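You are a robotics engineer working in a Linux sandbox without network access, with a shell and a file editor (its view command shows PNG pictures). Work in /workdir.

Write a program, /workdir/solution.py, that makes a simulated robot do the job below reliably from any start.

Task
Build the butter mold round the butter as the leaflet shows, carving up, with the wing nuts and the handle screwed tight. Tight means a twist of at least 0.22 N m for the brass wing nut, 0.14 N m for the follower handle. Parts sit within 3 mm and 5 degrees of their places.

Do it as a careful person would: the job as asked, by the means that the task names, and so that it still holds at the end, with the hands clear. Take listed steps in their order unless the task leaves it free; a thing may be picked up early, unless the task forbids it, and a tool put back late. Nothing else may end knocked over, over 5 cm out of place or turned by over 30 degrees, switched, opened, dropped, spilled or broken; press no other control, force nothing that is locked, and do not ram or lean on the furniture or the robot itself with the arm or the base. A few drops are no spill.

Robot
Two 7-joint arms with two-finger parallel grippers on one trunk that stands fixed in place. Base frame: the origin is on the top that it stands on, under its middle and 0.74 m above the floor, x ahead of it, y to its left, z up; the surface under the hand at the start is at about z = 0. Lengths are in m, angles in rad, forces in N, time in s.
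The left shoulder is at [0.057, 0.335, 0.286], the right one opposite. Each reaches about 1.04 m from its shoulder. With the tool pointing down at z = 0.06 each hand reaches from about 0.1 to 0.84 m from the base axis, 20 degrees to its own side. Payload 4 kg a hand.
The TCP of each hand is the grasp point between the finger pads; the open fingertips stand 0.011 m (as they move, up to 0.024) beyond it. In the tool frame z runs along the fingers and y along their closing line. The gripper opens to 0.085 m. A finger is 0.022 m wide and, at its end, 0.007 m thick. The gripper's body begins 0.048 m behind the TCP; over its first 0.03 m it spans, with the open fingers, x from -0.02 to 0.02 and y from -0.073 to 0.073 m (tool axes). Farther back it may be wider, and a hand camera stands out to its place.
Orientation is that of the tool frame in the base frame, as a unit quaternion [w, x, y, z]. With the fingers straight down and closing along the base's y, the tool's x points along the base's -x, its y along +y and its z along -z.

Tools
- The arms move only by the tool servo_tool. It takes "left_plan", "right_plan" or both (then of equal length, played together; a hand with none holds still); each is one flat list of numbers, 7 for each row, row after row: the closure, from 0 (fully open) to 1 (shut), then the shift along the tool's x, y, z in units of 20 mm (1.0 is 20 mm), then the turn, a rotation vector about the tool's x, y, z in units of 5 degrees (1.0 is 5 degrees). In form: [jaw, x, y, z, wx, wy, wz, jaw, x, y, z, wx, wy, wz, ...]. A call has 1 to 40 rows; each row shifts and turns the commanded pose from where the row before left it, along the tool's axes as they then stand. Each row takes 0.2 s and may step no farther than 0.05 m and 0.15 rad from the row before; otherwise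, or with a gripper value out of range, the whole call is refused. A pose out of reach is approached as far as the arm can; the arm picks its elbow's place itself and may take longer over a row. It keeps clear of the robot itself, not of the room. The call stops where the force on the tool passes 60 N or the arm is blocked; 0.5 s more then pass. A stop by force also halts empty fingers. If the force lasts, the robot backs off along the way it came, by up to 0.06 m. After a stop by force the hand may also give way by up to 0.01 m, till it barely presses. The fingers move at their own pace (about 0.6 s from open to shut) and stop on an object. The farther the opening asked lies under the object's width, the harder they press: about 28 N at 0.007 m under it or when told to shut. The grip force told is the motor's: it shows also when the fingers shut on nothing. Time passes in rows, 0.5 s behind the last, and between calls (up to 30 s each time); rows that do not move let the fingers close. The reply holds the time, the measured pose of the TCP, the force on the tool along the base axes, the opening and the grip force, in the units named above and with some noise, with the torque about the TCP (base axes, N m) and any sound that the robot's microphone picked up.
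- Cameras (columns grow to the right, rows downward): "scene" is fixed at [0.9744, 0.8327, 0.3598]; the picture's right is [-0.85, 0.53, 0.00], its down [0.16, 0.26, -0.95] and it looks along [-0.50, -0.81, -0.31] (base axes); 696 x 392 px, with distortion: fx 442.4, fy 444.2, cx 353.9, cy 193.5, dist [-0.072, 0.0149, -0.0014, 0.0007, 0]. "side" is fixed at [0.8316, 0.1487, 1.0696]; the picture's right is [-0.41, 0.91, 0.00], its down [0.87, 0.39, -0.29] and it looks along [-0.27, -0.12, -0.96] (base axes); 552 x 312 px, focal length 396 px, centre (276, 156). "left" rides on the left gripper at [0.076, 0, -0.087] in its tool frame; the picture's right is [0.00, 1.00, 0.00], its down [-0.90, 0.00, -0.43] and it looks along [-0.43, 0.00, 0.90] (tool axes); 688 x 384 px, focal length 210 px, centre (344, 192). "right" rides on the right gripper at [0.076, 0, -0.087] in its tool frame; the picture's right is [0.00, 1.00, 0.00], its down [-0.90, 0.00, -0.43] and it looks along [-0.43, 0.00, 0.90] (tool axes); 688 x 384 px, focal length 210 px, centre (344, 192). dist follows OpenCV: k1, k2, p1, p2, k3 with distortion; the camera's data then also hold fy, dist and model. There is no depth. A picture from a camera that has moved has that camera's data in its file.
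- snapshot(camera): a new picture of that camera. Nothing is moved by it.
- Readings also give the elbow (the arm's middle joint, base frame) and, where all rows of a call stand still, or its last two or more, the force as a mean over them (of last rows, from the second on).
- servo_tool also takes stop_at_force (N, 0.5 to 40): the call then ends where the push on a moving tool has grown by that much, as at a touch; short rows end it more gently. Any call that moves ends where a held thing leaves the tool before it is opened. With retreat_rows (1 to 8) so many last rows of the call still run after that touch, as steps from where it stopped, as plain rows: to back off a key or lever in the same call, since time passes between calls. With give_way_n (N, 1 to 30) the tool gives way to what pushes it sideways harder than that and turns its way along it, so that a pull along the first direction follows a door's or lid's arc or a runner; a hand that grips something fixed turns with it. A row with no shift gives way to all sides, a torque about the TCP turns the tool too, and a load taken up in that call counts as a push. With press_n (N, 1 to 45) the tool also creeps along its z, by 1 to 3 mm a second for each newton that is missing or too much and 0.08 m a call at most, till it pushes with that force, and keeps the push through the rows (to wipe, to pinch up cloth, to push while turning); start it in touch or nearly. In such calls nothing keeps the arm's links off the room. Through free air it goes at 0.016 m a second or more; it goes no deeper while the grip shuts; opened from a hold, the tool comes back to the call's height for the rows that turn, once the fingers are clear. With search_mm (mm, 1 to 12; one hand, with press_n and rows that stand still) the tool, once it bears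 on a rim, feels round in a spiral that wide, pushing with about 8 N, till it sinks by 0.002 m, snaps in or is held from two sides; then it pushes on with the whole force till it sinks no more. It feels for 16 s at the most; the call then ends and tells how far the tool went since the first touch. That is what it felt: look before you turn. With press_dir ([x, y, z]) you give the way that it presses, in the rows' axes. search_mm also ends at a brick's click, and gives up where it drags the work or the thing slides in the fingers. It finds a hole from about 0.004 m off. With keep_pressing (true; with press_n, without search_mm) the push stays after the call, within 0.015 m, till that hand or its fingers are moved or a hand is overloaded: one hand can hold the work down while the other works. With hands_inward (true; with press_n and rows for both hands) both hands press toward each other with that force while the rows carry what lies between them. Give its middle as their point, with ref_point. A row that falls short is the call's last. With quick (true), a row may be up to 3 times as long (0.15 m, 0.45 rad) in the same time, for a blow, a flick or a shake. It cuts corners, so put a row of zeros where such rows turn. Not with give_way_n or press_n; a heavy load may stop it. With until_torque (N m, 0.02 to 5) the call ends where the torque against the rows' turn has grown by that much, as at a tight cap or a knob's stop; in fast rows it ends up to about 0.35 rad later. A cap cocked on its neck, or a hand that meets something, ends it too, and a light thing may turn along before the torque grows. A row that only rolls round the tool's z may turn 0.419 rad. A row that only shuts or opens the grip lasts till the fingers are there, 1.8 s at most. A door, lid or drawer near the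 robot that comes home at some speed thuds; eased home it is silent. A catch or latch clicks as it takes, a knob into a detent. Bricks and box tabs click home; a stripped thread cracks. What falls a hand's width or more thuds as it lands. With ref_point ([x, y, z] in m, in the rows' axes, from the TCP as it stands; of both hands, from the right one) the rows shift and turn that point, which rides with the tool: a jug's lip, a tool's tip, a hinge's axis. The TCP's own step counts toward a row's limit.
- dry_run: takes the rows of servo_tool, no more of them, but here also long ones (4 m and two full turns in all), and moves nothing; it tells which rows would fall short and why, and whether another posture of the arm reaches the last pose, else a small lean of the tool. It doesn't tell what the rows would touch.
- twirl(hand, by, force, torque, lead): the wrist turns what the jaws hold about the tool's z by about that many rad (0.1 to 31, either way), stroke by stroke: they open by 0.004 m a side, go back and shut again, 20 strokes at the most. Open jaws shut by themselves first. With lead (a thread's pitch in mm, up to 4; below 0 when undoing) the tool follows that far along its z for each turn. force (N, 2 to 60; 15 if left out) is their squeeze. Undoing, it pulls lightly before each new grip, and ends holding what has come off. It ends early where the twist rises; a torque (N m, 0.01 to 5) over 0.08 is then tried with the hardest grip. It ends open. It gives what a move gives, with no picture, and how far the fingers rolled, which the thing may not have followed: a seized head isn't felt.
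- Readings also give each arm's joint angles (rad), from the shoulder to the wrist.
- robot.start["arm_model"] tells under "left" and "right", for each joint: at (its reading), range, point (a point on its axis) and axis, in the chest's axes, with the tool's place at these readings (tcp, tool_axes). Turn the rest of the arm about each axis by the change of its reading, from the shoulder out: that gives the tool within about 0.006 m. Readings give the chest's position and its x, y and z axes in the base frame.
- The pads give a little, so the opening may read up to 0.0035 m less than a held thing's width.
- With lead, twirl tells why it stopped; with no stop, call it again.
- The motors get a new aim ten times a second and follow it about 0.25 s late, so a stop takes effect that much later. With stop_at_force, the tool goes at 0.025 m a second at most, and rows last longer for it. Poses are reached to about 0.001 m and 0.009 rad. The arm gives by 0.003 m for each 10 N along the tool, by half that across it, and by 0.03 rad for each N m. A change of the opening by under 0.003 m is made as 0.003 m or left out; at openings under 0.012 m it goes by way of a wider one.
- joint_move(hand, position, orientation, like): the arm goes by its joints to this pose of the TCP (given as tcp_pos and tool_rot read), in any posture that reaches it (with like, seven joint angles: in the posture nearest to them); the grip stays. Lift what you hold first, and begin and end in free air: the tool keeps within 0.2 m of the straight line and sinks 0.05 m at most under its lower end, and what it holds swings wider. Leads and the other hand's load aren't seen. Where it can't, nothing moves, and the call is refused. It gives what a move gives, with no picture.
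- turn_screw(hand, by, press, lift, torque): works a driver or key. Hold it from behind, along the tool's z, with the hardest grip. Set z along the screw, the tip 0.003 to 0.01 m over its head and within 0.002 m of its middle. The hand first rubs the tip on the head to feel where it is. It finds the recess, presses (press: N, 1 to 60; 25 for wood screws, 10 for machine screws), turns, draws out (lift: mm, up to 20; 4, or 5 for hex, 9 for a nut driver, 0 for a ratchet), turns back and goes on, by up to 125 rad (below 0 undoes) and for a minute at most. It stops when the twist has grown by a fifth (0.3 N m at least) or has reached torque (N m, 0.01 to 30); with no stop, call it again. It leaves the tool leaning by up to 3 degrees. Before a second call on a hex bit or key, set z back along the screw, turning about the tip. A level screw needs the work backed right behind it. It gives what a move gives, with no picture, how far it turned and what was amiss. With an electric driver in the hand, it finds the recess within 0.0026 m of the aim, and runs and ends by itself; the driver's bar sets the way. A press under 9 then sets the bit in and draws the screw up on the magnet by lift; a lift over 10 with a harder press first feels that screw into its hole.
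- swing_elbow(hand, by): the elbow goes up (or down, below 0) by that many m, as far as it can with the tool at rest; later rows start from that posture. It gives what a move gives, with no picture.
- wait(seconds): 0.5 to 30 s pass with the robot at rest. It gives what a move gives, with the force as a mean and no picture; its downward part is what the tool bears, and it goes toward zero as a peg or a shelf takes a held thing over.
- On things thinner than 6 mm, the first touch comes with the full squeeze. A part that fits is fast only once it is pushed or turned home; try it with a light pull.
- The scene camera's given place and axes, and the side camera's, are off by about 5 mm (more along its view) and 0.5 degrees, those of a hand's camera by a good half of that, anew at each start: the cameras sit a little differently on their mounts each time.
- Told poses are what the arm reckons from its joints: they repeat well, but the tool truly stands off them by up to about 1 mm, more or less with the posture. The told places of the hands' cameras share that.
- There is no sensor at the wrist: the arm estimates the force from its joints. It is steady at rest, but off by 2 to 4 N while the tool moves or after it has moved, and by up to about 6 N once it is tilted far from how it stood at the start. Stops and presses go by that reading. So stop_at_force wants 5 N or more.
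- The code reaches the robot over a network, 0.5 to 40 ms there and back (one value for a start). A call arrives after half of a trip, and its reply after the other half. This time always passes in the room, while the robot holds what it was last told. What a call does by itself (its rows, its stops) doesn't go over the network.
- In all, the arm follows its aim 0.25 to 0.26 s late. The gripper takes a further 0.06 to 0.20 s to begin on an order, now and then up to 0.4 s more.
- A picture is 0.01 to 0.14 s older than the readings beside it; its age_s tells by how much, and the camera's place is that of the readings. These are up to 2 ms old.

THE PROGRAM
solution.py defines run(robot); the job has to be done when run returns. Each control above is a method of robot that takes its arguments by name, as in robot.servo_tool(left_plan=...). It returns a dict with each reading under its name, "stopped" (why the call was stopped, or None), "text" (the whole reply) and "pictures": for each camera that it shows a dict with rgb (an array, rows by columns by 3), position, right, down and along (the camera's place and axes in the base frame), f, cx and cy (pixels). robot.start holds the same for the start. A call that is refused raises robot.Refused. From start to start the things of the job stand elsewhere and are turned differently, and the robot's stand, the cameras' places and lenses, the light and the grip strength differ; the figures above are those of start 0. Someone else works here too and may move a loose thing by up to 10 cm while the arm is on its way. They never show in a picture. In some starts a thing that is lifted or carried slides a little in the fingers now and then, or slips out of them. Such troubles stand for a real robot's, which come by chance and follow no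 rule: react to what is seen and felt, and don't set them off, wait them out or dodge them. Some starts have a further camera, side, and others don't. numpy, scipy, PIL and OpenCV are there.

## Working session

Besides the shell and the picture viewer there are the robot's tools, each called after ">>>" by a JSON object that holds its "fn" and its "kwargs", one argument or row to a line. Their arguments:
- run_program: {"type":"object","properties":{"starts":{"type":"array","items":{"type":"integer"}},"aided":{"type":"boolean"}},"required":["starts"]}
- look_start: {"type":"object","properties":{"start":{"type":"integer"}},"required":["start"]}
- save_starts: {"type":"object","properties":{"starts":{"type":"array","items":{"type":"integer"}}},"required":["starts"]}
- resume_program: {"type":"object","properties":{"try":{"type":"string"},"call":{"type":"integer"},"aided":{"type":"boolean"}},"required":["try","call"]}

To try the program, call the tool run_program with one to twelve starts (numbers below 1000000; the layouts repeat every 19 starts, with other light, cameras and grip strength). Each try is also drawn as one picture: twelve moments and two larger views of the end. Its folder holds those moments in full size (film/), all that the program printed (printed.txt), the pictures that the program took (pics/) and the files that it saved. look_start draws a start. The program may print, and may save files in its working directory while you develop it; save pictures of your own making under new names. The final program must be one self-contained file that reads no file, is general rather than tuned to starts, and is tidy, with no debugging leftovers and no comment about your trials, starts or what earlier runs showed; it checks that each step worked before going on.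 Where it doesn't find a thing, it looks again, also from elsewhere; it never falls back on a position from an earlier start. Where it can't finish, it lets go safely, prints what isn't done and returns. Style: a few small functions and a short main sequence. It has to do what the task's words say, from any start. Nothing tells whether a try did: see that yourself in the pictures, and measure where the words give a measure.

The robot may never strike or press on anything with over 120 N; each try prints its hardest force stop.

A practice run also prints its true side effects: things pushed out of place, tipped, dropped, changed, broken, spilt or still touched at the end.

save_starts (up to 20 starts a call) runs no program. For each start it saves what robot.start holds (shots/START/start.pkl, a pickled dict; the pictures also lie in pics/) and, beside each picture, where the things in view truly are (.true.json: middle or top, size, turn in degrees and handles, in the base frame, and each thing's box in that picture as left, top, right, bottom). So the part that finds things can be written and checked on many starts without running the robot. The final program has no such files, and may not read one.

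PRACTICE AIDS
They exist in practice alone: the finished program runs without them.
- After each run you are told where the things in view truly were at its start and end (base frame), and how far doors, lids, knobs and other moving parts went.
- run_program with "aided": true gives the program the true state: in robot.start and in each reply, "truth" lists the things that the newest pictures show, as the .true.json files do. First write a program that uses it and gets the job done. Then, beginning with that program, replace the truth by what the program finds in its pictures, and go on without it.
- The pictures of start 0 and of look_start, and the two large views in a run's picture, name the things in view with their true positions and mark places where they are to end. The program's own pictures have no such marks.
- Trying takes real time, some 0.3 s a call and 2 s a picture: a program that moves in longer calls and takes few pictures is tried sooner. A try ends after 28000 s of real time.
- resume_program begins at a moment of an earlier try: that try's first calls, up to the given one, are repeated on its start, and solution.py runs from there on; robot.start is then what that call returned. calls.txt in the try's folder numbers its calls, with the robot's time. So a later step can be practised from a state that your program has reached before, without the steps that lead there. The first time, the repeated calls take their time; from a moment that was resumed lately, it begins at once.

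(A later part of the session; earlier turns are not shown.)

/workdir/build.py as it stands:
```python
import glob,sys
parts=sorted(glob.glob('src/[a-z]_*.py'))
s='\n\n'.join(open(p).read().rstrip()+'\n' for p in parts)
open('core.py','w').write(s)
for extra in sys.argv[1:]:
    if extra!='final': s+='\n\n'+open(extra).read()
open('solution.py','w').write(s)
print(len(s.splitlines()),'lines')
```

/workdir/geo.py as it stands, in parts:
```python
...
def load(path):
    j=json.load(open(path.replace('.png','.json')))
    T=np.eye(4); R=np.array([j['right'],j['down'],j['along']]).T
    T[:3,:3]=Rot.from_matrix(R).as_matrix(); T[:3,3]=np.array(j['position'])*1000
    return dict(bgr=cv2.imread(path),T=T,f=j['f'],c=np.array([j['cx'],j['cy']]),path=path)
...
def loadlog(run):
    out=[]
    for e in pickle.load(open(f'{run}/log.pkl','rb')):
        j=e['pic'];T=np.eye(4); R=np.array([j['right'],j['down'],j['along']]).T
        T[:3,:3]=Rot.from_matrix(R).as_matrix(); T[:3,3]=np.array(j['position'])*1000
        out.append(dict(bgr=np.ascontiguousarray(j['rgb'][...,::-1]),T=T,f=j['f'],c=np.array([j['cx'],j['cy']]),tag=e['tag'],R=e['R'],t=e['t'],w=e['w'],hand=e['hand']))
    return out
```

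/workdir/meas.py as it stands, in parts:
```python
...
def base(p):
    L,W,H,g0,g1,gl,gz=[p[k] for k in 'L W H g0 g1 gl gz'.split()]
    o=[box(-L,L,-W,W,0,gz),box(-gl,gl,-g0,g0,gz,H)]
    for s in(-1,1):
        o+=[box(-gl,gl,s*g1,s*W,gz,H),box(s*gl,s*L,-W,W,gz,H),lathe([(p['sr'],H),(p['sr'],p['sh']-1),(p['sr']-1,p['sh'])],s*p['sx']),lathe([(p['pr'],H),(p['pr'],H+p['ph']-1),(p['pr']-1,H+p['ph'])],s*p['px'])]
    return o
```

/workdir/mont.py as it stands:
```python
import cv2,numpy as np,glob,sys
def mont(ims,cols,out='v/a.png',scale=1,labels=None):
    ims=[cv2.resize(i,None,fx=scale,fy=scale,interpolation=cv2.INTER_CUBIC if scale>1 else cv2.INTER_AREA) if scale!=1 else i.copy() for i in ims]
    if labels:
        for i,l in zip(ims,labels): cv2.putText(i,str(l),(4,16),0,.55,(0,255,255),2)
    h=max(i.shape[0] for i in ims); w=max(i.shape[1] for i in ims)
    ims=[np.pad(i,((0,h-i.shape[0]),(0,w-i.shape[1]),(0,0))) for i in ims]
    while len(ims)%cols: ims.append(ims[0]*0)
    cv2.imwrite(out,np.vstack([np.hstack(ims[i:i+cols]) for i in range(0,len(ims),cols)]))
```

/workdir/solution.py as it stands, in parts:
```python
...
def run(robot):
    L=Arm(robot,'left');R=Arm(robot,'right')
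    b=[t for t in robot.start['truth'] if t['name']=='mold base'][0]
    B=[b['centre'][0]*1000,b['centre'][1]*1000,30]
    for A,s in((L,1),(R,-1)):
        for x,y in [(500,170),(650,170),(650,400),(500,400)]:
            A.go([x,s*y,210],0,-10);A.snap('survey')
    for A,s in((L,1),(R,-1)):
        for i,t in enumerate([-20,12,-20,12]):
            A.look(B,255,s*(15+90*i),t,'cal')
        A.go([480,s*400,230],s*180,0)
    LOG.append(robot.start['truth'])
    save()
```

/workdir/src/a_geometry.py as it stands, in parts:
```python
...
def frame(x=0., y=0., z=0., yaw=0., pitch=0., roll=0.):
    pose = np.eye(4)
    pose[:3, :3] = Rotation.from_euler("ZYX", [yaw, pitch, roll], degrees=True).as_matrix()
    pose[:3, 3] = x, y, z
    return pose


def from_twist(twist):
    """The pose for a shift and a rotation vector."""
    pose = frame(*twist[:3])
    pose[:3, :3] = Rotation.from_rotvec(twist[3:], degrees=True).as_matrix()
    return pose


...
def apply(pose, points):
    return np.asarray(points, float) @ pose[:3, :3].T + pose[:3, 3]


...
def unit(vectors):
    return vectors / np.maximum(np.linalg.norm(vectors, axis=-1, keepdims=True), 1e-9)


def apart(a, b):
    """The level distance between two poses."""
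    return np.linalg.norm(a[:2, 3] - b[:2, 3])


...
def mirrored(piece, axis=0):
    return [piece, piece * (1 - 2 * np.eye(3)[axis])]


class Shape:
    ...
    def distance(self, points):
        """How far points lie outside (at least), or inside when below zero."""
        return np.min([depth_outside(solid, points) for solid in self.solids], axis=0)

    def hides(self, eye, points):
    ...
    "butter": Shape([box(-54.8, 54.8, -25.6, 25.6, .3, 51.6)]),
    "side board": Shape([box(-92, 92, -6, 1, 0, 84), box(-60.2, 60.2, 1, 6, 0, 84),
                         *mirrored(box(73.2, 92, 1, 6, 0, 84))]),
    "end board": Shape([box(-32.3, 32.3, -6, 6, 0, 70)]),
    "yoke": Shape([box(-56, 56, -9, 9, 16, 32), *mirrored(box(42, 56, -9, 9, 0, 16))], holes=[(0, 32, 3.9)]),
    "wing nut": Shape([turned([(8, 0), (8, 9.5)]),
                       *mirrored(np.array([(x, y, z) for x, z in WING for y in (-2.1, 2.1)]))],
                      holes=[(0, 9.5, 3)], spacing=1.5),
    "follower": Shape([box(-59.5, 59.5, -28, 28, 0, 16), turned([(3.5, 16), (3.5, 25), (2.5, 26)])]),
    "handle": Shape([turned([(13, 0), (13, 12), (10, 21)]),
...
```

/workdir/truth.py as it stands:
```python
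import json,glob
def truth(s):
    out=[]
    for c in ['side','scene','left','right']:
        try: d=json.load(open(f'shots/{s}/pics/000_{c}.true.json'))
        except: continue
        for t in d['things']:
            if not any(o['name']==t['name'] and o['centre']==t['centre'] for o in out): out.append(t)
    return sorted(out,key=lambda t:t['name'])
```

```bash
cd /workdir; tail -12 runs/007_start7/calls.txt | tr '\n' ';'; cat > src/b_vision.py <<'E'
# ---------------------------------------------------------------- things and the gripper

class Thing:
    def __init__(self, kind, pose):
        self.kind, self.pose = kind, pose

    @property
    def shape(self):
        return SHAPES[self.kind]

    @property
    def middle(self):
        return apply(self.pose, (self.shape.low + self.shape.high) / 2)

    @property
    def upright(self):
        return self.pose[2, 2] > .9


def finger_reach(opening):
    """How far the fingertips stand beyond the TCP: they move on an arc as they close."""
    return np.sqrt(57.5 ** 2 - (opening / 2 - 5.65) ** 2) - 33.3


def gripper_pieces(opening):
    """Pads, finger backs, links and palm in the tool frame."""
    pad, tip = opening / 2, finger_reach(opening)
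    link = np.vstack([box(-15, 15, pad + 3, pad + 20, tip - 52, tip - 40), box(-20, 20, 5, 62 + pad / 4, -80, -62)])
    back = np.vstack([box(-11, 11, pad + 6, pad + 11, tip - 20, tip - 17), box(-13, 13, pad + 6, pad + 19, tip - 45, tip - 38)])
    return [*mirrored(box(-11, 11, pad, pad + 7, tip - 38, tip), 1), *mirrored(back, 1), *mirrored(link, 1),
            box(-20, 20, -42, 42, -70, -48), box(-38, 38, -43, 43, -150, -70)]


# ---------------------------------------------------------------- pictures

class View:
    """One picture of a hand camera, with the pose that the tool had."""

    def __init__(self, picture, tool, opening, camera):
        self.picture, self.tool, self.camera = picture, tool, camera
        self.rgb = cv2.GaussianBlur(picture["rgb"].astype(np.float32), (0, 0), .6)
        self.focal = np.array([picture["f"], picture.get("fy", picture["f"])])
        self.centre = np.array([picture["cx"], picture["cy"]]) - .5
        self.clear = np.pad(np.ones(np.subtract(self.rgb.shape[:2], 8), np.float32), 4)
        for piece in gripper_pieces(opening):
            outline = self.pixels(apply(inv(camera.mount), piece))
            outline = cv2.convexHull(outline.round().astype(np.int32))
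            cv2.fillConvexPoly(self.clear, outline, 0)
        self.clear = cv2.erode(self.clear, np.ones((5, 5)))

    @property
    def eye(self):
        return self.tool @ self.camera.mount

    def pixels(self, seen):
        """Where points, given in the camera's frame, appear."""
        flat = seen[..., :2] / np.maximum(seen[..., 2:], 5)
        if "dist" in self.picture:
            k1, k2 = self.picture["dist"][:2]
            r2 = np.minimum((flat ** 2).sum(-1, keepdims=True), 4)
            flat = flat * (1 + k1 * r2 + k2 * r2 ** 2)
        return flat * self.focal + self.centre

    def project(self, points):
        return self.pixels(apply(inv(self.eye), points))


def sample(image, pixels):
    grid = np.float32(pixels).reshape(len(pixels), -1, 2)
    return cv2.remap(image, grid, None, cv2.INTER_LINEAR).reshape(pixels.shape[:-1] + image.shape[2:])


def ramp(value, zero, one):
    return np.clip((value - zero) / (one - zero), 0, 1)


def likeness(kind, rgb, table_hue):
    """How well colours suit a kind of thing, from 0 to 1. Pale things may be burnt out to white."""
    hue, saturation, value = np.moveaxis(cv2.cvtColor(rgb / 255, cv2.COLOR_RGB2HSV), -1, 0)
    if kind in ("plate", "yoke", "handle"):
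        return ramp(hue, table_hue - 1.5, table_hue - 4.5) * ramp(saturation, .3, .42) * ramp(value, .12, .2)
    if kind == "wing nut":
        return ramp(hue, table_hue + 4, table_hue + 9) * ramp(hue, 80, 66) * ramp(saturation, .36, .52)
    if kind == "tray":
        return ramp(saturation, .35, .22)
    pale = ramp(hue, table_hue + 2, table_hue + 7) * ramp(hue, 85, 70) * ramp(saturation, .1, .2) * ramp(value, .3, .5)
    return np.maximum(pale, ramp(value, .93, .98))


# ---------------------------------------------------------------- fitting a part's edges

def visible_edges(view, thing, others):
    """The part's edge samples that the picture should show: base frame points, pixels and normals."""
    shape, eye = thing.shape, view.eye[:3, 3]
    local_eye = apply(inv(thing.pose), eye)
    rays = local_eye - shape.points
    front_a, front_b = (rays * shape.face_a).sum(1) > 0, (rays * shape.face_b).sum(1) > 0
    sharp = (shape.face_a * shape.face_b).sum(1) < .3
    outline = front_a != front_b
    index = np.flatnonzero(outline | (front_a & sharp))
    index = index[~shape.hides(local_eye, shape.points[index])]
    points = apply(thing.pose, shape.points[index])
    pixels = view.project(points)
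    if not len(index):
        return points, pixels, pixels, outline[index]
    along = unit(view.project(points + shape.tangents[index] @ thing.pose[:3, :3].T) - pixels)
    normals = along[:, ::-1] * (1, -1)
    keep = sample(view.clear, pixels) > .99
    for other in others:
        if other is not thing and other.kind != "tray" and apart(other.pose, thing.pose) < 260:
            back = inv(other.pose)
            keep &= ~other.shape.hides(apply(back, eye), apply(back, points))
    offsets = pixels[None] - pixels[:, None]
    across, lengthwise = (abs((offsets * d[:, None]).sum(-1)) for d in (normals, along))
    crowded = (across > .7) & (across < 2.8) & (lengthwise < 2.2) & (outline[index][None] | ~outline[index][:, None])
    keep &= ~crowded.any(1)
    return points[keep], pixels[keep], normals[keep], outline[index][keep]


def edge_offsets(view, pixels, normals, reach):
    """For each sample: how far along its normal the best edge lies, and that edge's contrast."""
    steps = np.arange(-reach - 2, reach + 2.01, .25)
    along = normals[:, ::-1] * (1, -1)
    line = pixels[:, None] + steps[:, None] * normals[:, None]
    before, on, after = (sample(view.rgb, line + side * along[:, None]) for side in (-1.2, 0, 1.2))
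    profile = (before + on + after) / 3
    contrast = np.linalg.norm(profile[:, 8:] - profile[:, :-8], axis=-1)
    slant = np.linalg.norm(after - before, axis=-1)[:, 4:-4]
    steps, rows = steps[4:-4], np.arange(len(pixels))
    peak = (contrast >= np.roll(contrast, 1, 1)) & (contrast > np.roll(contrast, -1, 1)) & (slant < .6 * contrast + 3)
    merit = peak * (abs(steps) <= reach) * np.sqrt(contrast) * np.exp(-.5 * (steps / reach) ** 2)
    best = np.clip(merit.argmax(1), 2, len(steps) - 3)
    a, b, c = (contrast[rows, best + k] for k in (-2, 0, 2))
    fine = np.clip(.25 * (a - c) / np.minimum(a - 2 * b + c, -1e-6), -.3, .3)
    return steps[best] + fine, b * (merit.max(1) > 0)


def edge_terms(view, thing, others, reach):
    """Points, their pixel errors, weights and the errors' gradients in the base frame."""
    points, pixels, normals, outline = visible_edges(view, thing, others)
    if not len(points):
        return points, np.zeros(0), np.zeros(0), points, outline
    offsets, contrast = edge_offsets(view, pixels, normals, reach)
    slopes = np.stack([((view.project(points + step) - pixels) * normals).sum(1) for step in np.eye(3)], 1)
    return points, offsets, ramp(contrast, 7, 22), slopes, outline


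def twist_rows(axes, points, slopes):
    """The errors' gradients by a shift and turn about the given axes."""
    local, slopes = apply(inv(axes), points), slopes @ axes[:3, :3]
    return np.hstack([slopes, np.radians(np.cross(local, slopes))])


def robust_step(rows, errors, weights, prior, so_far, scale):
    """A weighted least squares step that ignores stray edges and heeds the prior spreads."""
    step = np.zeros(len(prior))
    for softness in (2, 1.4, 1, 1):
        w = weights / (1 + ((errors - rows @ step) / (scale * softness)) ** 2) ** 2 / EDGE_NOISE ** 2
        step = np.linalg.solve((rows.T * w) @ rows + np.diag(prior ** -2.), (rows.T * w) @ errors - so_far * prior ** -2.)
    return step


EDGE_NOISE = 1.2
RESTING = np.array([30, 30, 3, .15, .15, 20])


def fit(thing, views, others, prior=RESTING, axes=None, reaches=(5, 3, 2, 1.5)):
    """Returns the thing moved onto the pictures' edges. The prior spreads refer to the given axes."""
    axes = frame(*thing.middle) if axes is None else axes
    others = [other for other in others if other is not thing]
    moved, twist = Thing(thing.kind, thing.pose), np.zeros(6)
    for reach in reaches:
        points, errors, weights, slopes, _ = map(np.concatenate, zip(*(edge_terms(v, moved, others, reach) for v in views)))
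        rows = twist_rows(axes @ frame(*twist[:3]), points, slopes)
        twist += robust_step(rows, errors, weights, np.asarray(prior, float), twist, reach / 2.5)
        moved.pose = axes @ from_twist(twist) @ inv(axes) @ thing.pose
    return moved


def agreement(thing, views, others):
    """The share of the part's expected edges that the pictures show; zero if too little is in sight."""
    _, errors, weights, _, outline = map(np.concatenate, zip(*(edge_terms(v, thing, others, 2) for v in views)))
    stake = np.where(outline, 1, .4)
    return (stake * weights * ramp(abs(errors), 1.3, .6)).sum() / max(stake.sum(), 16)


def calibrate(camera, base, views):
    """Finds the camera's true place on the hand from pictures of the base taken all round."""
    prior, total = np.array([30, 30, .5, .05, .05, 20, 3, 3, 3, .4, .4, .4]), np.zeros(12)
    axes, base_before, mount_before = frame(*base.middle), base.pose, camera.mount
    for reach in (7, 5, 3, 2, 1.5, 1.5):
        terms = []
        for view in views:
            points, errors, weights, slopes, _ = edge_terms(view, base, [], reach)
            terms.append((np.hstack([twist_rows(axes, points, slopes), -twist_rows(view.eye, points, slopes)]),
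                          errors, weights))
        total += robust_step(*map(np.concatenate, zip(*terms)), prior, total, reach / 2.5)
        base.pose = axes @ from_twist(total[:6]) @ inv(axes) @ base_before
        camera.mount = mount_before @ from_twist(total[6:])


# ---------------------------------------------------------------- searching for a part

CELL = 1.5

# The ways in which each kind may rest: the pose at no turn, and the height at which its outline is sharpest.
RESTS = {
    "base": [(frame(), 30)],
    "tray": [(frame(), 18)],
    "plate": [(frame(z=12), 24), (frame(z=2), 14)],
    "butter": [(frame(z=4), 56)],
    "side board": [(frame(z=4), 88)],
    "end board": [(frame(z=4), 74)],
    "yoke": [(frame(z=2), 34)],
    "wing nut": [(frame(z=3), 15), (frame(y=10, z=10, roll=90), 11), (frame(z=24, roll=180), 16)],
    "follower": [(frame(z=12), 28), (frame(z=2), 18)],
    "handle": [(frame(y=26, z=15, roll=85), 18), (frame(z=2), 44)],
}


def plan_picture(kind, views, xs, ys, height):
    """The pictures laid on a level plane: two channels of edge direction and one of colour likeness."""
    grid = np.stack([*np.meshgrid(xs, ys), np.full((len(ys), len(xs)), height)], -1)
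    total, count = 0, 0
    for view in views:
        pixels = view.project(grid)
        flat, clear = sample(view.rgb, pixels), sample(view.clear, pixels)[..., None]
        gx, gy = (cv2.Sobel(flat, -1, *order) / 4 for order in ((1, 0), (0, 1)))
        cos2, sin2, power = (gx * gx - gy * gy).sum(-1), 2 * (gx * gy).sum(-1), (gx * gx + gy * gy).sum(-1)
        total += clear * np.stack([cos2 / (power + 900), sin2 / (power + 900),
                                   likeness(kind, flat, view.camera.table_hue)], -1)
        count += clear
    return cv2.GaussianBlur(np.float32(total / np.maximum(count, 1)), (0, 0), .8)


def outline_from_above(shape, pose, height):
    """Edge points and their directions near a height, as seen from above."""
    eye = apply(inv(pose), (0, 0, 2000))
    front_a, front_b = ((faces @ unit(eye)) > .05 for faces in (shape.face_a, shape.face_b))
    points, tangents = apply(pose, shape.points), shape.tangents @ pose[:3, :3].T
    keep = (front_a != front_b) & ~shape.hides(eye, shape.points) & (abs(tangents[:, 2]) < .8)
    keep &= abs(points[:, 2] - height) < 10
    return points[keep, :2], np.arctan2(tangents[keep, 1], tangents[keep, 0])


def template(kind, rest, height, yaw):
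    """What plan_picture should look like round the part."""
    shape, pose = SHAPES[kind], frame(yaw=yaw) @ rest
    corners = [apply(pose, piece)[:, :2] / CELL for piece in shape.pieces]
    half = int(abs(np.vstack(corners)).max()) + 5
    cos2, sin2, inner = np.zeros((3, 2 * half + 1, 2 * half + 1), np.float32)
    points, directions = outline_from_above(shape, pose, height)
    cols, rows = (points / CELL + half).round().astype(int).T
    np.add.at(cos2, (rows, cols), -np.cos(2 * directions) / len(points))
    np.add.at(sin2, (rows, cols), -np.sin(2 * directions) / len(points))
    for piece in corners:
        cv2.fillConvexPoly(inner, cv2.convexHull(np.int32((piece + half) * 16)), 1, shift=4)
    rim = cv2.dilate(inner, np.ones((7, 7))) - cv2.dilate(inner, np.ones((3, 3)))
    return cos2, sin2, .6 * inner / inner.sum() - .3 * rim / rim.sum()


def candidates(kind, views, area, number):
    """The most likely poses of a kind of part within an area (x0, x1, y0, y1)."""
    size = np.linalg.norm(SHAPES[kind].high - SHAPES[kind].low)
    xs, ys = (np.arange(low - size / 2, high + size / 2, CELL) for low, high in (area[:2], area[2:]))
    inside = ((ys >= area[2]) & (ys <= area[3]))[:, None] & (xs >= area[0]) & (xs <= area[1])
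    for rest, height in RESTS[kind]:
        channels = cv2.split(plan_picture(kind, views, xs, ys, height))
        one_sided = kind == "side board" or abs(rest[2, 2]) < .9
        best, best_yaw = np.full(inside.shape, -9.), np.zeros(inside.shape)
        for yaw in np.arange(0, 360 if one_sided else 180, min(10, 400 / size)):
            kernels = template(kind, rest, height, yaw)
            score = sum(cv2.filter2D(c, -1, k, borderType=cv2.BORDER_CONSTANT) for c, k in zip(channels, kernels))
            best_yaw[score > best] = yaw
            best = np.maximum(best, score)
        best[~inside] = -9
        for _ in range(number):
            row, col = np.unravel_index(best.argmax(), best.shape)
            if best[row, col] > .25:
                yield frame(xs[col], ys[row], 0, best_yaw[row, col]) @ rest
            best[max(row - 6, 0):row + 7, max(col - 6, 0):col + 7] = -9


def colour_agreement(thing, views):
    """How well the colours just inside the part's upper edges suit it."""
    points = apply(thing.pose, thing.shape.points - 2 * unit(thing.shape.face_a + thing.shape.face_b))
    points = points[points[:, 2] >= np.median(points[:, 2])]
    total = count = 0
    for view in views:
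        pixels = view.project(points)[None]
        clear = sample(view.clear, pixels)
        total += (clear * likeness(thing.kind, sample(view.rgb, pixels), view.camera.table_hue)).sum()
        count += clear.sum()
    return total / max(count, 1)


def overlap(a, b):
    """Whether two things would take up the same room."""
    return "tray" not in (a.kind, b.kind) and any(
        p.shape.distance(apply(inv(p.pose) @ q.pose, np.vstack([q.shape.points, apply(inv(q.pose), q.middle)]))).min() < -2.5
        for p, q in ((a, b), (b, a))) or a.kind == b.kind == "tray" and apart(a.pose, b.pose) < 200


def search(kind, views, area, others, number=1):
    """Up to that many things of a kind that the pictures show in an area, the surest first."""
    scored = []
    for pose in candidates(kind, views, area, number + 3):
        for yaw in (0, 180) if kind == "side board" else (0,):
            thing = fit(Thing(kind, pose @ frame(yaw=yaw)), views, others, LOOSE)
            scored.append((agreement(thing, views, others) * min(1, .3 + colour_agreement(thing, views)), thing))
    found = []
    for score, thing in sorted(scored, key=lambda pair: -pair[0]):
        thing.score = score
        if score > SURE and len(found) < number and not any(overlap(thing, other) for other in found + others):
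            found.append(thing)
    return found


LOOSE = np.array([30, 30, 3, 1.5, 1.5, 20])
SURE = .2
E
cat > ds.py <<'E'
import pickle,glob,numpy as np,cv2,time
from core import *
from mont import mont
np.set_printoptions(precision=2,suppress=True,linewidth=200)
class Cam: pass
NAMES={'mold base':'base','carved plate':'plate','butter block':'butter','brass wing nut':'wing nut','follower board':'follower','follower handle':'handle','enamel tray':'tray'}
def loadset(run):
    log=pickle.load(open(run+'/log.pkl','rb'))[:16];cams={};V=[]
    def told(e):
        j=e['pic'];T=np.eye(4);T[:3,:3]=Rotation.from_matrix(np.array([j['right'],j['down'],j['along']]).T).as_matrix();T[:3,3]=j['position']*1000;return T
    for e in log:
        tool=np.eye(4);tool[:3,:3]=e['R'];tool[:3,3]=e['t']
        if e['hand'] not in cams:
            c=cams[e['hand']]=Cam();c.mount=inv(tool)@told(e);c.told=c.mount.copy();c.table_hue=26
        c=cams[e['hand']];tool[:3,:3]=(told(e)@inv(c.told))[:3,:3]
        v=View(e['pic'],tool,e['w']*1000,c);v.tag=e['tag'];v.hand=e['hand'];V.append(v)
    return V,cams
def draw(v,things,scale=2,crop=None,others=None):
    im=cv2.resize(v.picture['rgb'][...,::-1],None,fx=scale,fy=scale,interpolation=cv2.INTER_CUBIC);U=[]
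    for t in things:
        P,u,n,o=visible_edges(v,t,others or things)
        if not len(P): continue
        e,c=edge_offsets(v,u,n,2);U.append(u)
        for a,b,k in zip(u,e,c): cv2.circle(im,tuple(((a+.5)*scale).astype(int)),1,(255,0,0) if abs(b)<.8 and k>12 else (0,0,255),-1)
    if crop and U:
        u=np.vstack(U);lo=(np.maximum(u.min(0)-crop,0)*scale).astype(int);hi=((u.max(0)+crop)*scale).astype(int);im=im[lo[1]:hi[1],lo[0]:hi[0]]
    return im
E
python3 build.py; python3 - <<'E'
from ds import *
from truth import truth
V,cams=loadset('runs/007_start8')
ims=[]
for v in V[:8]:
    im=v.picture['rgb'][...,::-1].copy();im[v.clear<.5]//=2;im[v.clear<.5,1]+=60;ims.append(im[:,40:650])
mont(ims,3)
E
```

```text
32 38.6 s wait;33 38.6 s snapshot;34 42.5 s servo_tool;35 43.5 s wait;36 43.5 s snapshot;37 47.3 s servo_tool;38 51.0 s servo_tool;39 52.0 s wait;40 52.0 s snapshot;41 54.7 s servo_tool;42 55.7 s wait;43 55.7 s snapshot;478 lines
```

View /workdir/v/a.png

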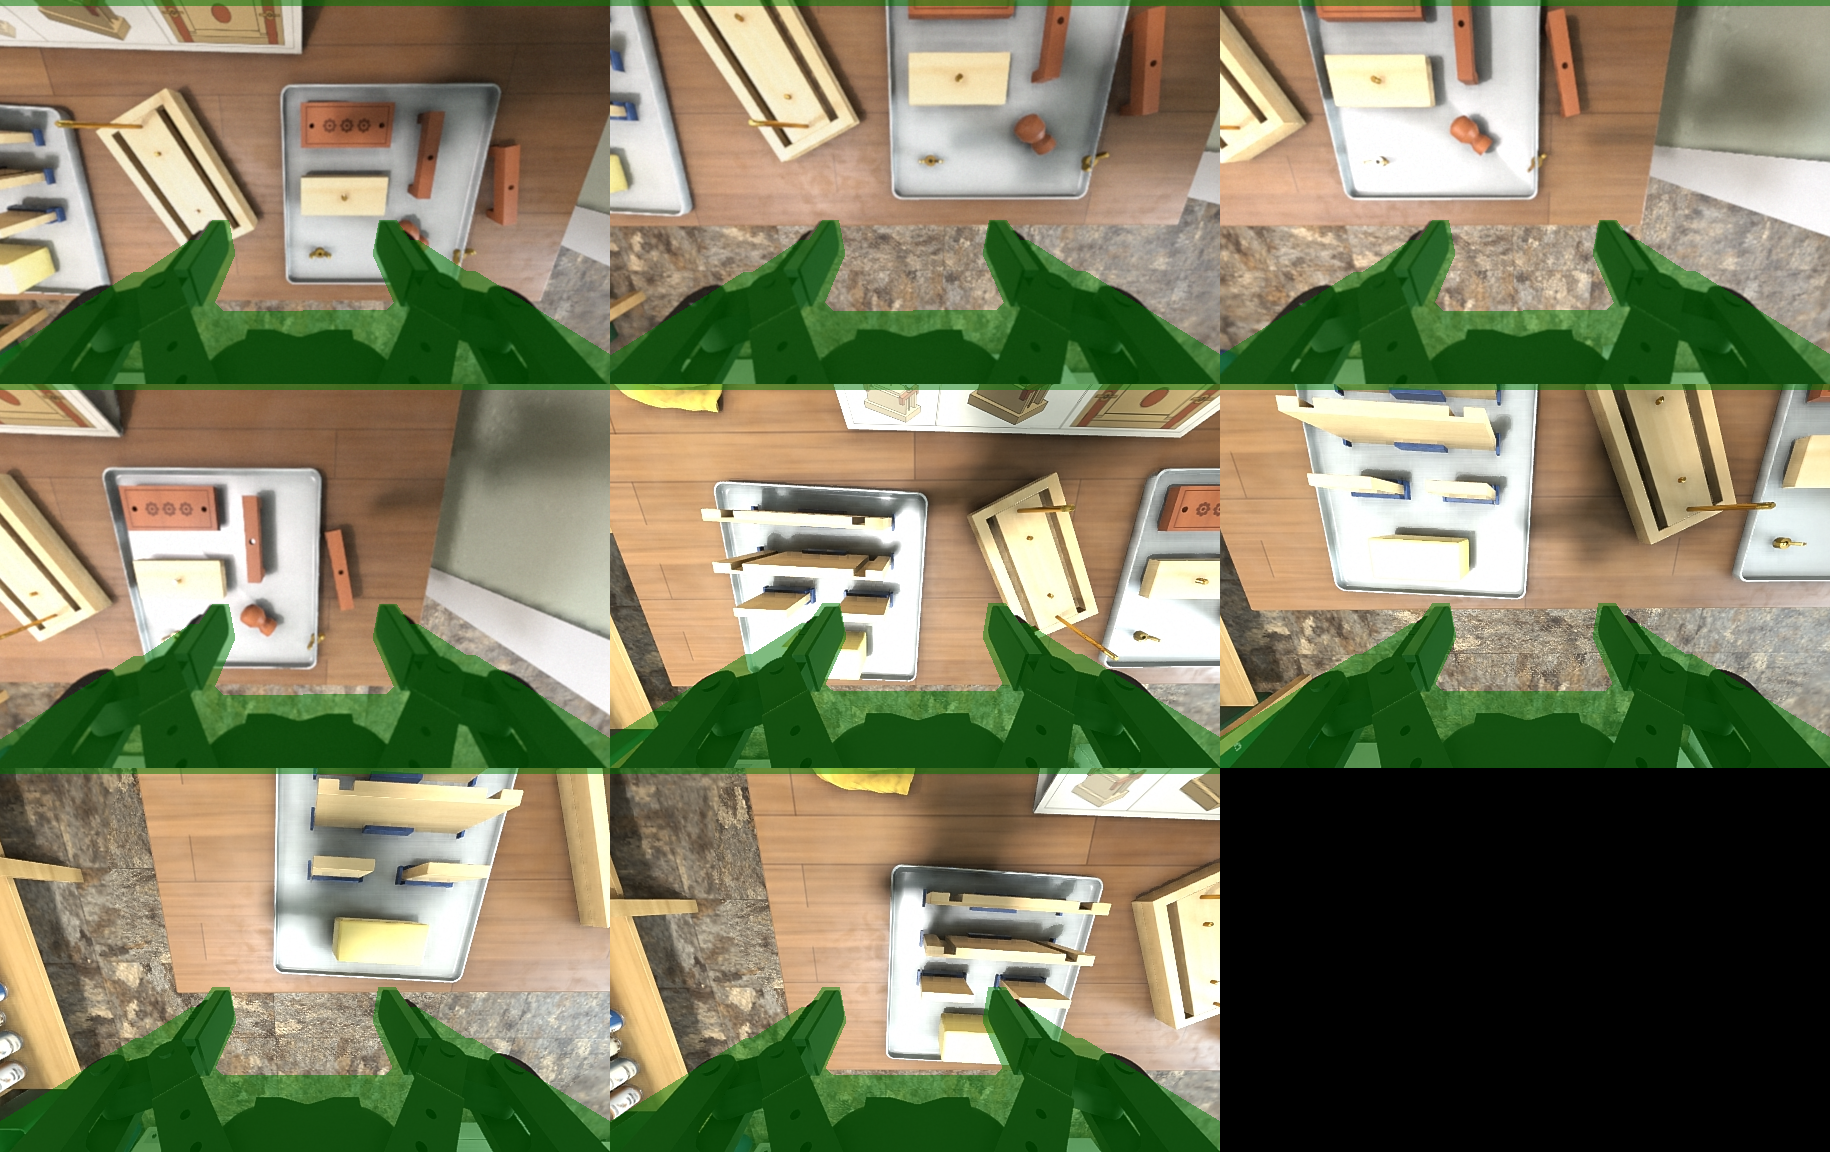

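```bash
cd /workdir; ls; cat build.py; cat src/a_geometry.py
```

```text
build.py
calL0.pkl
core.py
ds.py
explib.py
geo.py
meas.py
mont.py
pics
runs
shots
solution.py
src
start0
truth.py
v
import glob,sys
parts=sorted(glob.glob('src/[a-z]_*.py'))
s='\n\n'.join(open(p).read().rstrip()+'\n' for p in parts)
open('core.py','w').write(s)
for extra in sys.argv[1:]:
    if extra!='final': s+='\n\n'+open(extra).read()
open('solution.py','w').write(s)
print(len(s.splitlines()),'lines')
"""Builds the butter mold round the butter, in the order that its leaflet shows.

Lengths are in mm and angles in degrees; a pose is a 4 x 4 matrix in the robot's base frame.
Parts are found by fitting their edges to the pictures of the hand cameras.
"""
import itertools

import cv2
import numpy as np
from scipy.spatial import ConvexHull
from scipy.spatial.transform import Rotation


class Trouble(Exception):
    """A step did not work."""


# ---------------------------------------------------------------- poses

def frame(x=0., y=0., z=0., yaw=0., pitch=0., roll=0.):
    pose = np.eye(4)
    pose[:3, :3] = Rotation.from_euler("ZYX", [yaw, pitch, roll], degrees=True).as_matrix()
    pose[:3, 3] = x, y, z
    return pose


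def from_twist(twist):
    """The pose for a shift and a rotation vector."""
    pose = frame(*twist[:3])
    pose[:3, :3] = Rotation.from_rotvec(twist[3:], degrees=True).as_matrix()
    return pose


def to_twist(pose):
    return np.r_[pose[:3, 3], Rotation.from_matrix(pose[:3, :3]).as_rotvec(degrees=True)]


def apply(pose, points):
    return np.asarray(points, float) @ pose[:3, :3].T + pose[:3, 3]


def heading(vector):
    return np.degrees(np.arctan2(vector[1], vector[0]))


def wrap(angle, period=360):
    return (angle + period / 2) % period - period / 2


def unit(vectors):
    return vectors / np.maximum(np.linalg.norm(vectors, axis=-1, keepdims=True), 1e-9)


def apart(a, b):
    """The level distance between two poses."""
    return np.linalg.norm(a[:2, 3] - b[:2, 3])


inv = np.linalg.inv


# ---------------------------------------------------------------- shapes

def box(x0, x1, y0, y1, z0, z1):
    return np.array(list(itertools.product((x0, x1), (y0, y1), (z0, z1))), float)


def turned(profile, x=0.):
    """A piece turned on a lathe, from (radius, height) pairs."""
    angles = np.radians(np.arange(0, 360, 15))
    return np.array([(x + r * np.cos(a), r * np.sin(a), z) for r, z in profile for a in angles])


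def mirrored(piece, axis=0):
    return [piece, piece * (1 - 2 * np.eye(3)[axis])]


class Shape:
    """A union of convex pieces, with sample points along its edges."""

    def __init__(self, pieces, holes=(), spacing=2.5):
        hulls = [ConvexHull(piece) for piece in pieces]
        self.pieces = pieces
        self.solids = [np.unique(hull.equations.round(5), axis=0) for hull in hulls]
        edges = []
        for hull, own in zip(hulls, self.solids):
            samples = np.array(list(self.edge_samples(hull, spacing)))
            for solid in self.solids:
                if solid is not own:
                    samples = samples[depth_outside(solid, samples[:, 0]) > .02]
            edges.append(samples)
        for (x, z, radius), a in itertools.product(holes, np.radians(np.arange(0, 360, 24))):
            out = np.array([np.cos(a), np.sin(a), 0])
            edges.append([[radius * out + (x, 0, z), (-out[1], out[0], 0), (0, 0, 1), -out]])
        self.points, self.tangents, self.face_a, self.face_b = np.concatenate(edges).transpose(1, 0, 2)
        self.points = self.points - EDGE_ROUNDING * unit(self.face_a + self.face_b)
        self.low, self.high = np.vstack(pieces).min(0), np.vstack(pieces).max(0)

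    @staticmethod
    def edge_samples(hull, spacing):
        """Yields a point, the tangent and the normals of the two faces that meet there."""
        normals = hull.equations[:, :3]
        for i, corner in np.ndindex(hull.neighbors.shape):
            j = hull.neighbors[i, corner]
            if j > i and normals[i] @ normals[j] < .9999:
                a, b = hull.points[np.delete(hull.simplices[i], corner)]
                count = max(1, int(np.linalg.norm(b - a) / spacing))
                for t in (np.arange(count) + .5) / count:
                    yield a + t * (b - a), unit(b - a), normals[i], normals[j]

    def distance(self, points):
        """How far points lie outside (at least), or inside when below zero."""
        return np.min([depth_outside(solid, points) for solid in self.solids], axis=0)

    def hides(self, eye, points):
        hidden = np.zeros(len(points), bool)
        for solid in self.solids:
            slope = (points - eye) @ solid[:, :3].T
            cut = -(solid[:, :3] @ eye + solid[:, 3] + .35) / np.where(slope == 0, 1e-9, slope)
            hidden |= np.where(slope < 0, cut, 0).max(1) < np.where(slope >= 0, cut, 1).min(1, initial=1)
        return hidden


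def depth_outside(solid, points):
    return (points @ solid[:, :3].T + solid[:, 3]).max(1)


def tray(rim):
    return Shape([box(-146, 146, -136, 136, 0, 4), *mirrored(box(146, 150, -132, 132, 0, rim)),
                  *mirrored(box(-142, 142, 136, 140, 0, rim), 1)], spacing=6)


EDGE_ROUNDING = .25
STUD_X, STUD_TOP, WALL_TOP = 83, 124, 100
WING = [(5.5, 9.5), (7, 3), (10.5, 3.5), (18, 12), (18, 17), (16, 19.6), (13, 20), (11, 18.5)]

# Each part has its origin in the middle of its underside, its length along x and its top toward z.
SHAPES = {
    "base": Shape([box(-105, 105, -56, 56, 0, 16), box(-92.5, 92.5, -28.7, 28.7, 16, 30),
                   *mirrored(box(-92.5, 92.5, 41.3, 56, 16, 30), 1), *mirrored(box(92.5, 105, -56, 56, 16, 30)),
                   *mirrored(turned([(2.8, 30), (3, 123), (2, STUD_TOP)], STUD_X)),
                   *mirrored(turned([(3.1, 30), (3.1, 36), (2.1, 37)], 45))]),
    "plate": Shape([box(-59.5, 59.5, -28, 28, 0, 12)], holes=[(-45, 12, 3.6), (45, 12, 3.6)]),
    "butter": Shape([box(-54.8, 54.8, -25.6, 25.6, .3, 51.6)]),
    "side board": Shape([box(-92, 92, -6, 1, 0, 84), box(-60.2, 60.2, 1, 6, 0, 84),
                         *mirrored(box(73.2, 92, 1, 6, 0, 84))]),
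    "end board": Shape([box(-32.3, 32.3, -6, 6, 0, 70)]),
    "yoke": Shape([box(-56, 56, -9, 9, 16, 32), *mirrored(box(42, 56, -9, 9, 0, 16))], holes=[(0, 32, 3.9)]),
    "wing nut": Shape([turned([(8, 0), (8, 9.5)]),
                       *mirrored(np.array([(x, y, z) for x, z in WING for y in (-2.1, 2.1)]))],
                      holes=[(0, 9.5, 3)], spacing=1.5),
    "follower": Shape([box(-59.5, 59.5, -28, 28, 0, 16), turned([(3.5, 16), (3.5, 25), (2.5, 26)])]),
    "handle": Shape([turned([(13, 0), (13, 12), (10, 21)]),
                     turned([(10, 21), (16, 30), (16, 47), (9, 52), (3, 53)])]),
    "tray": tray(18),
}
```

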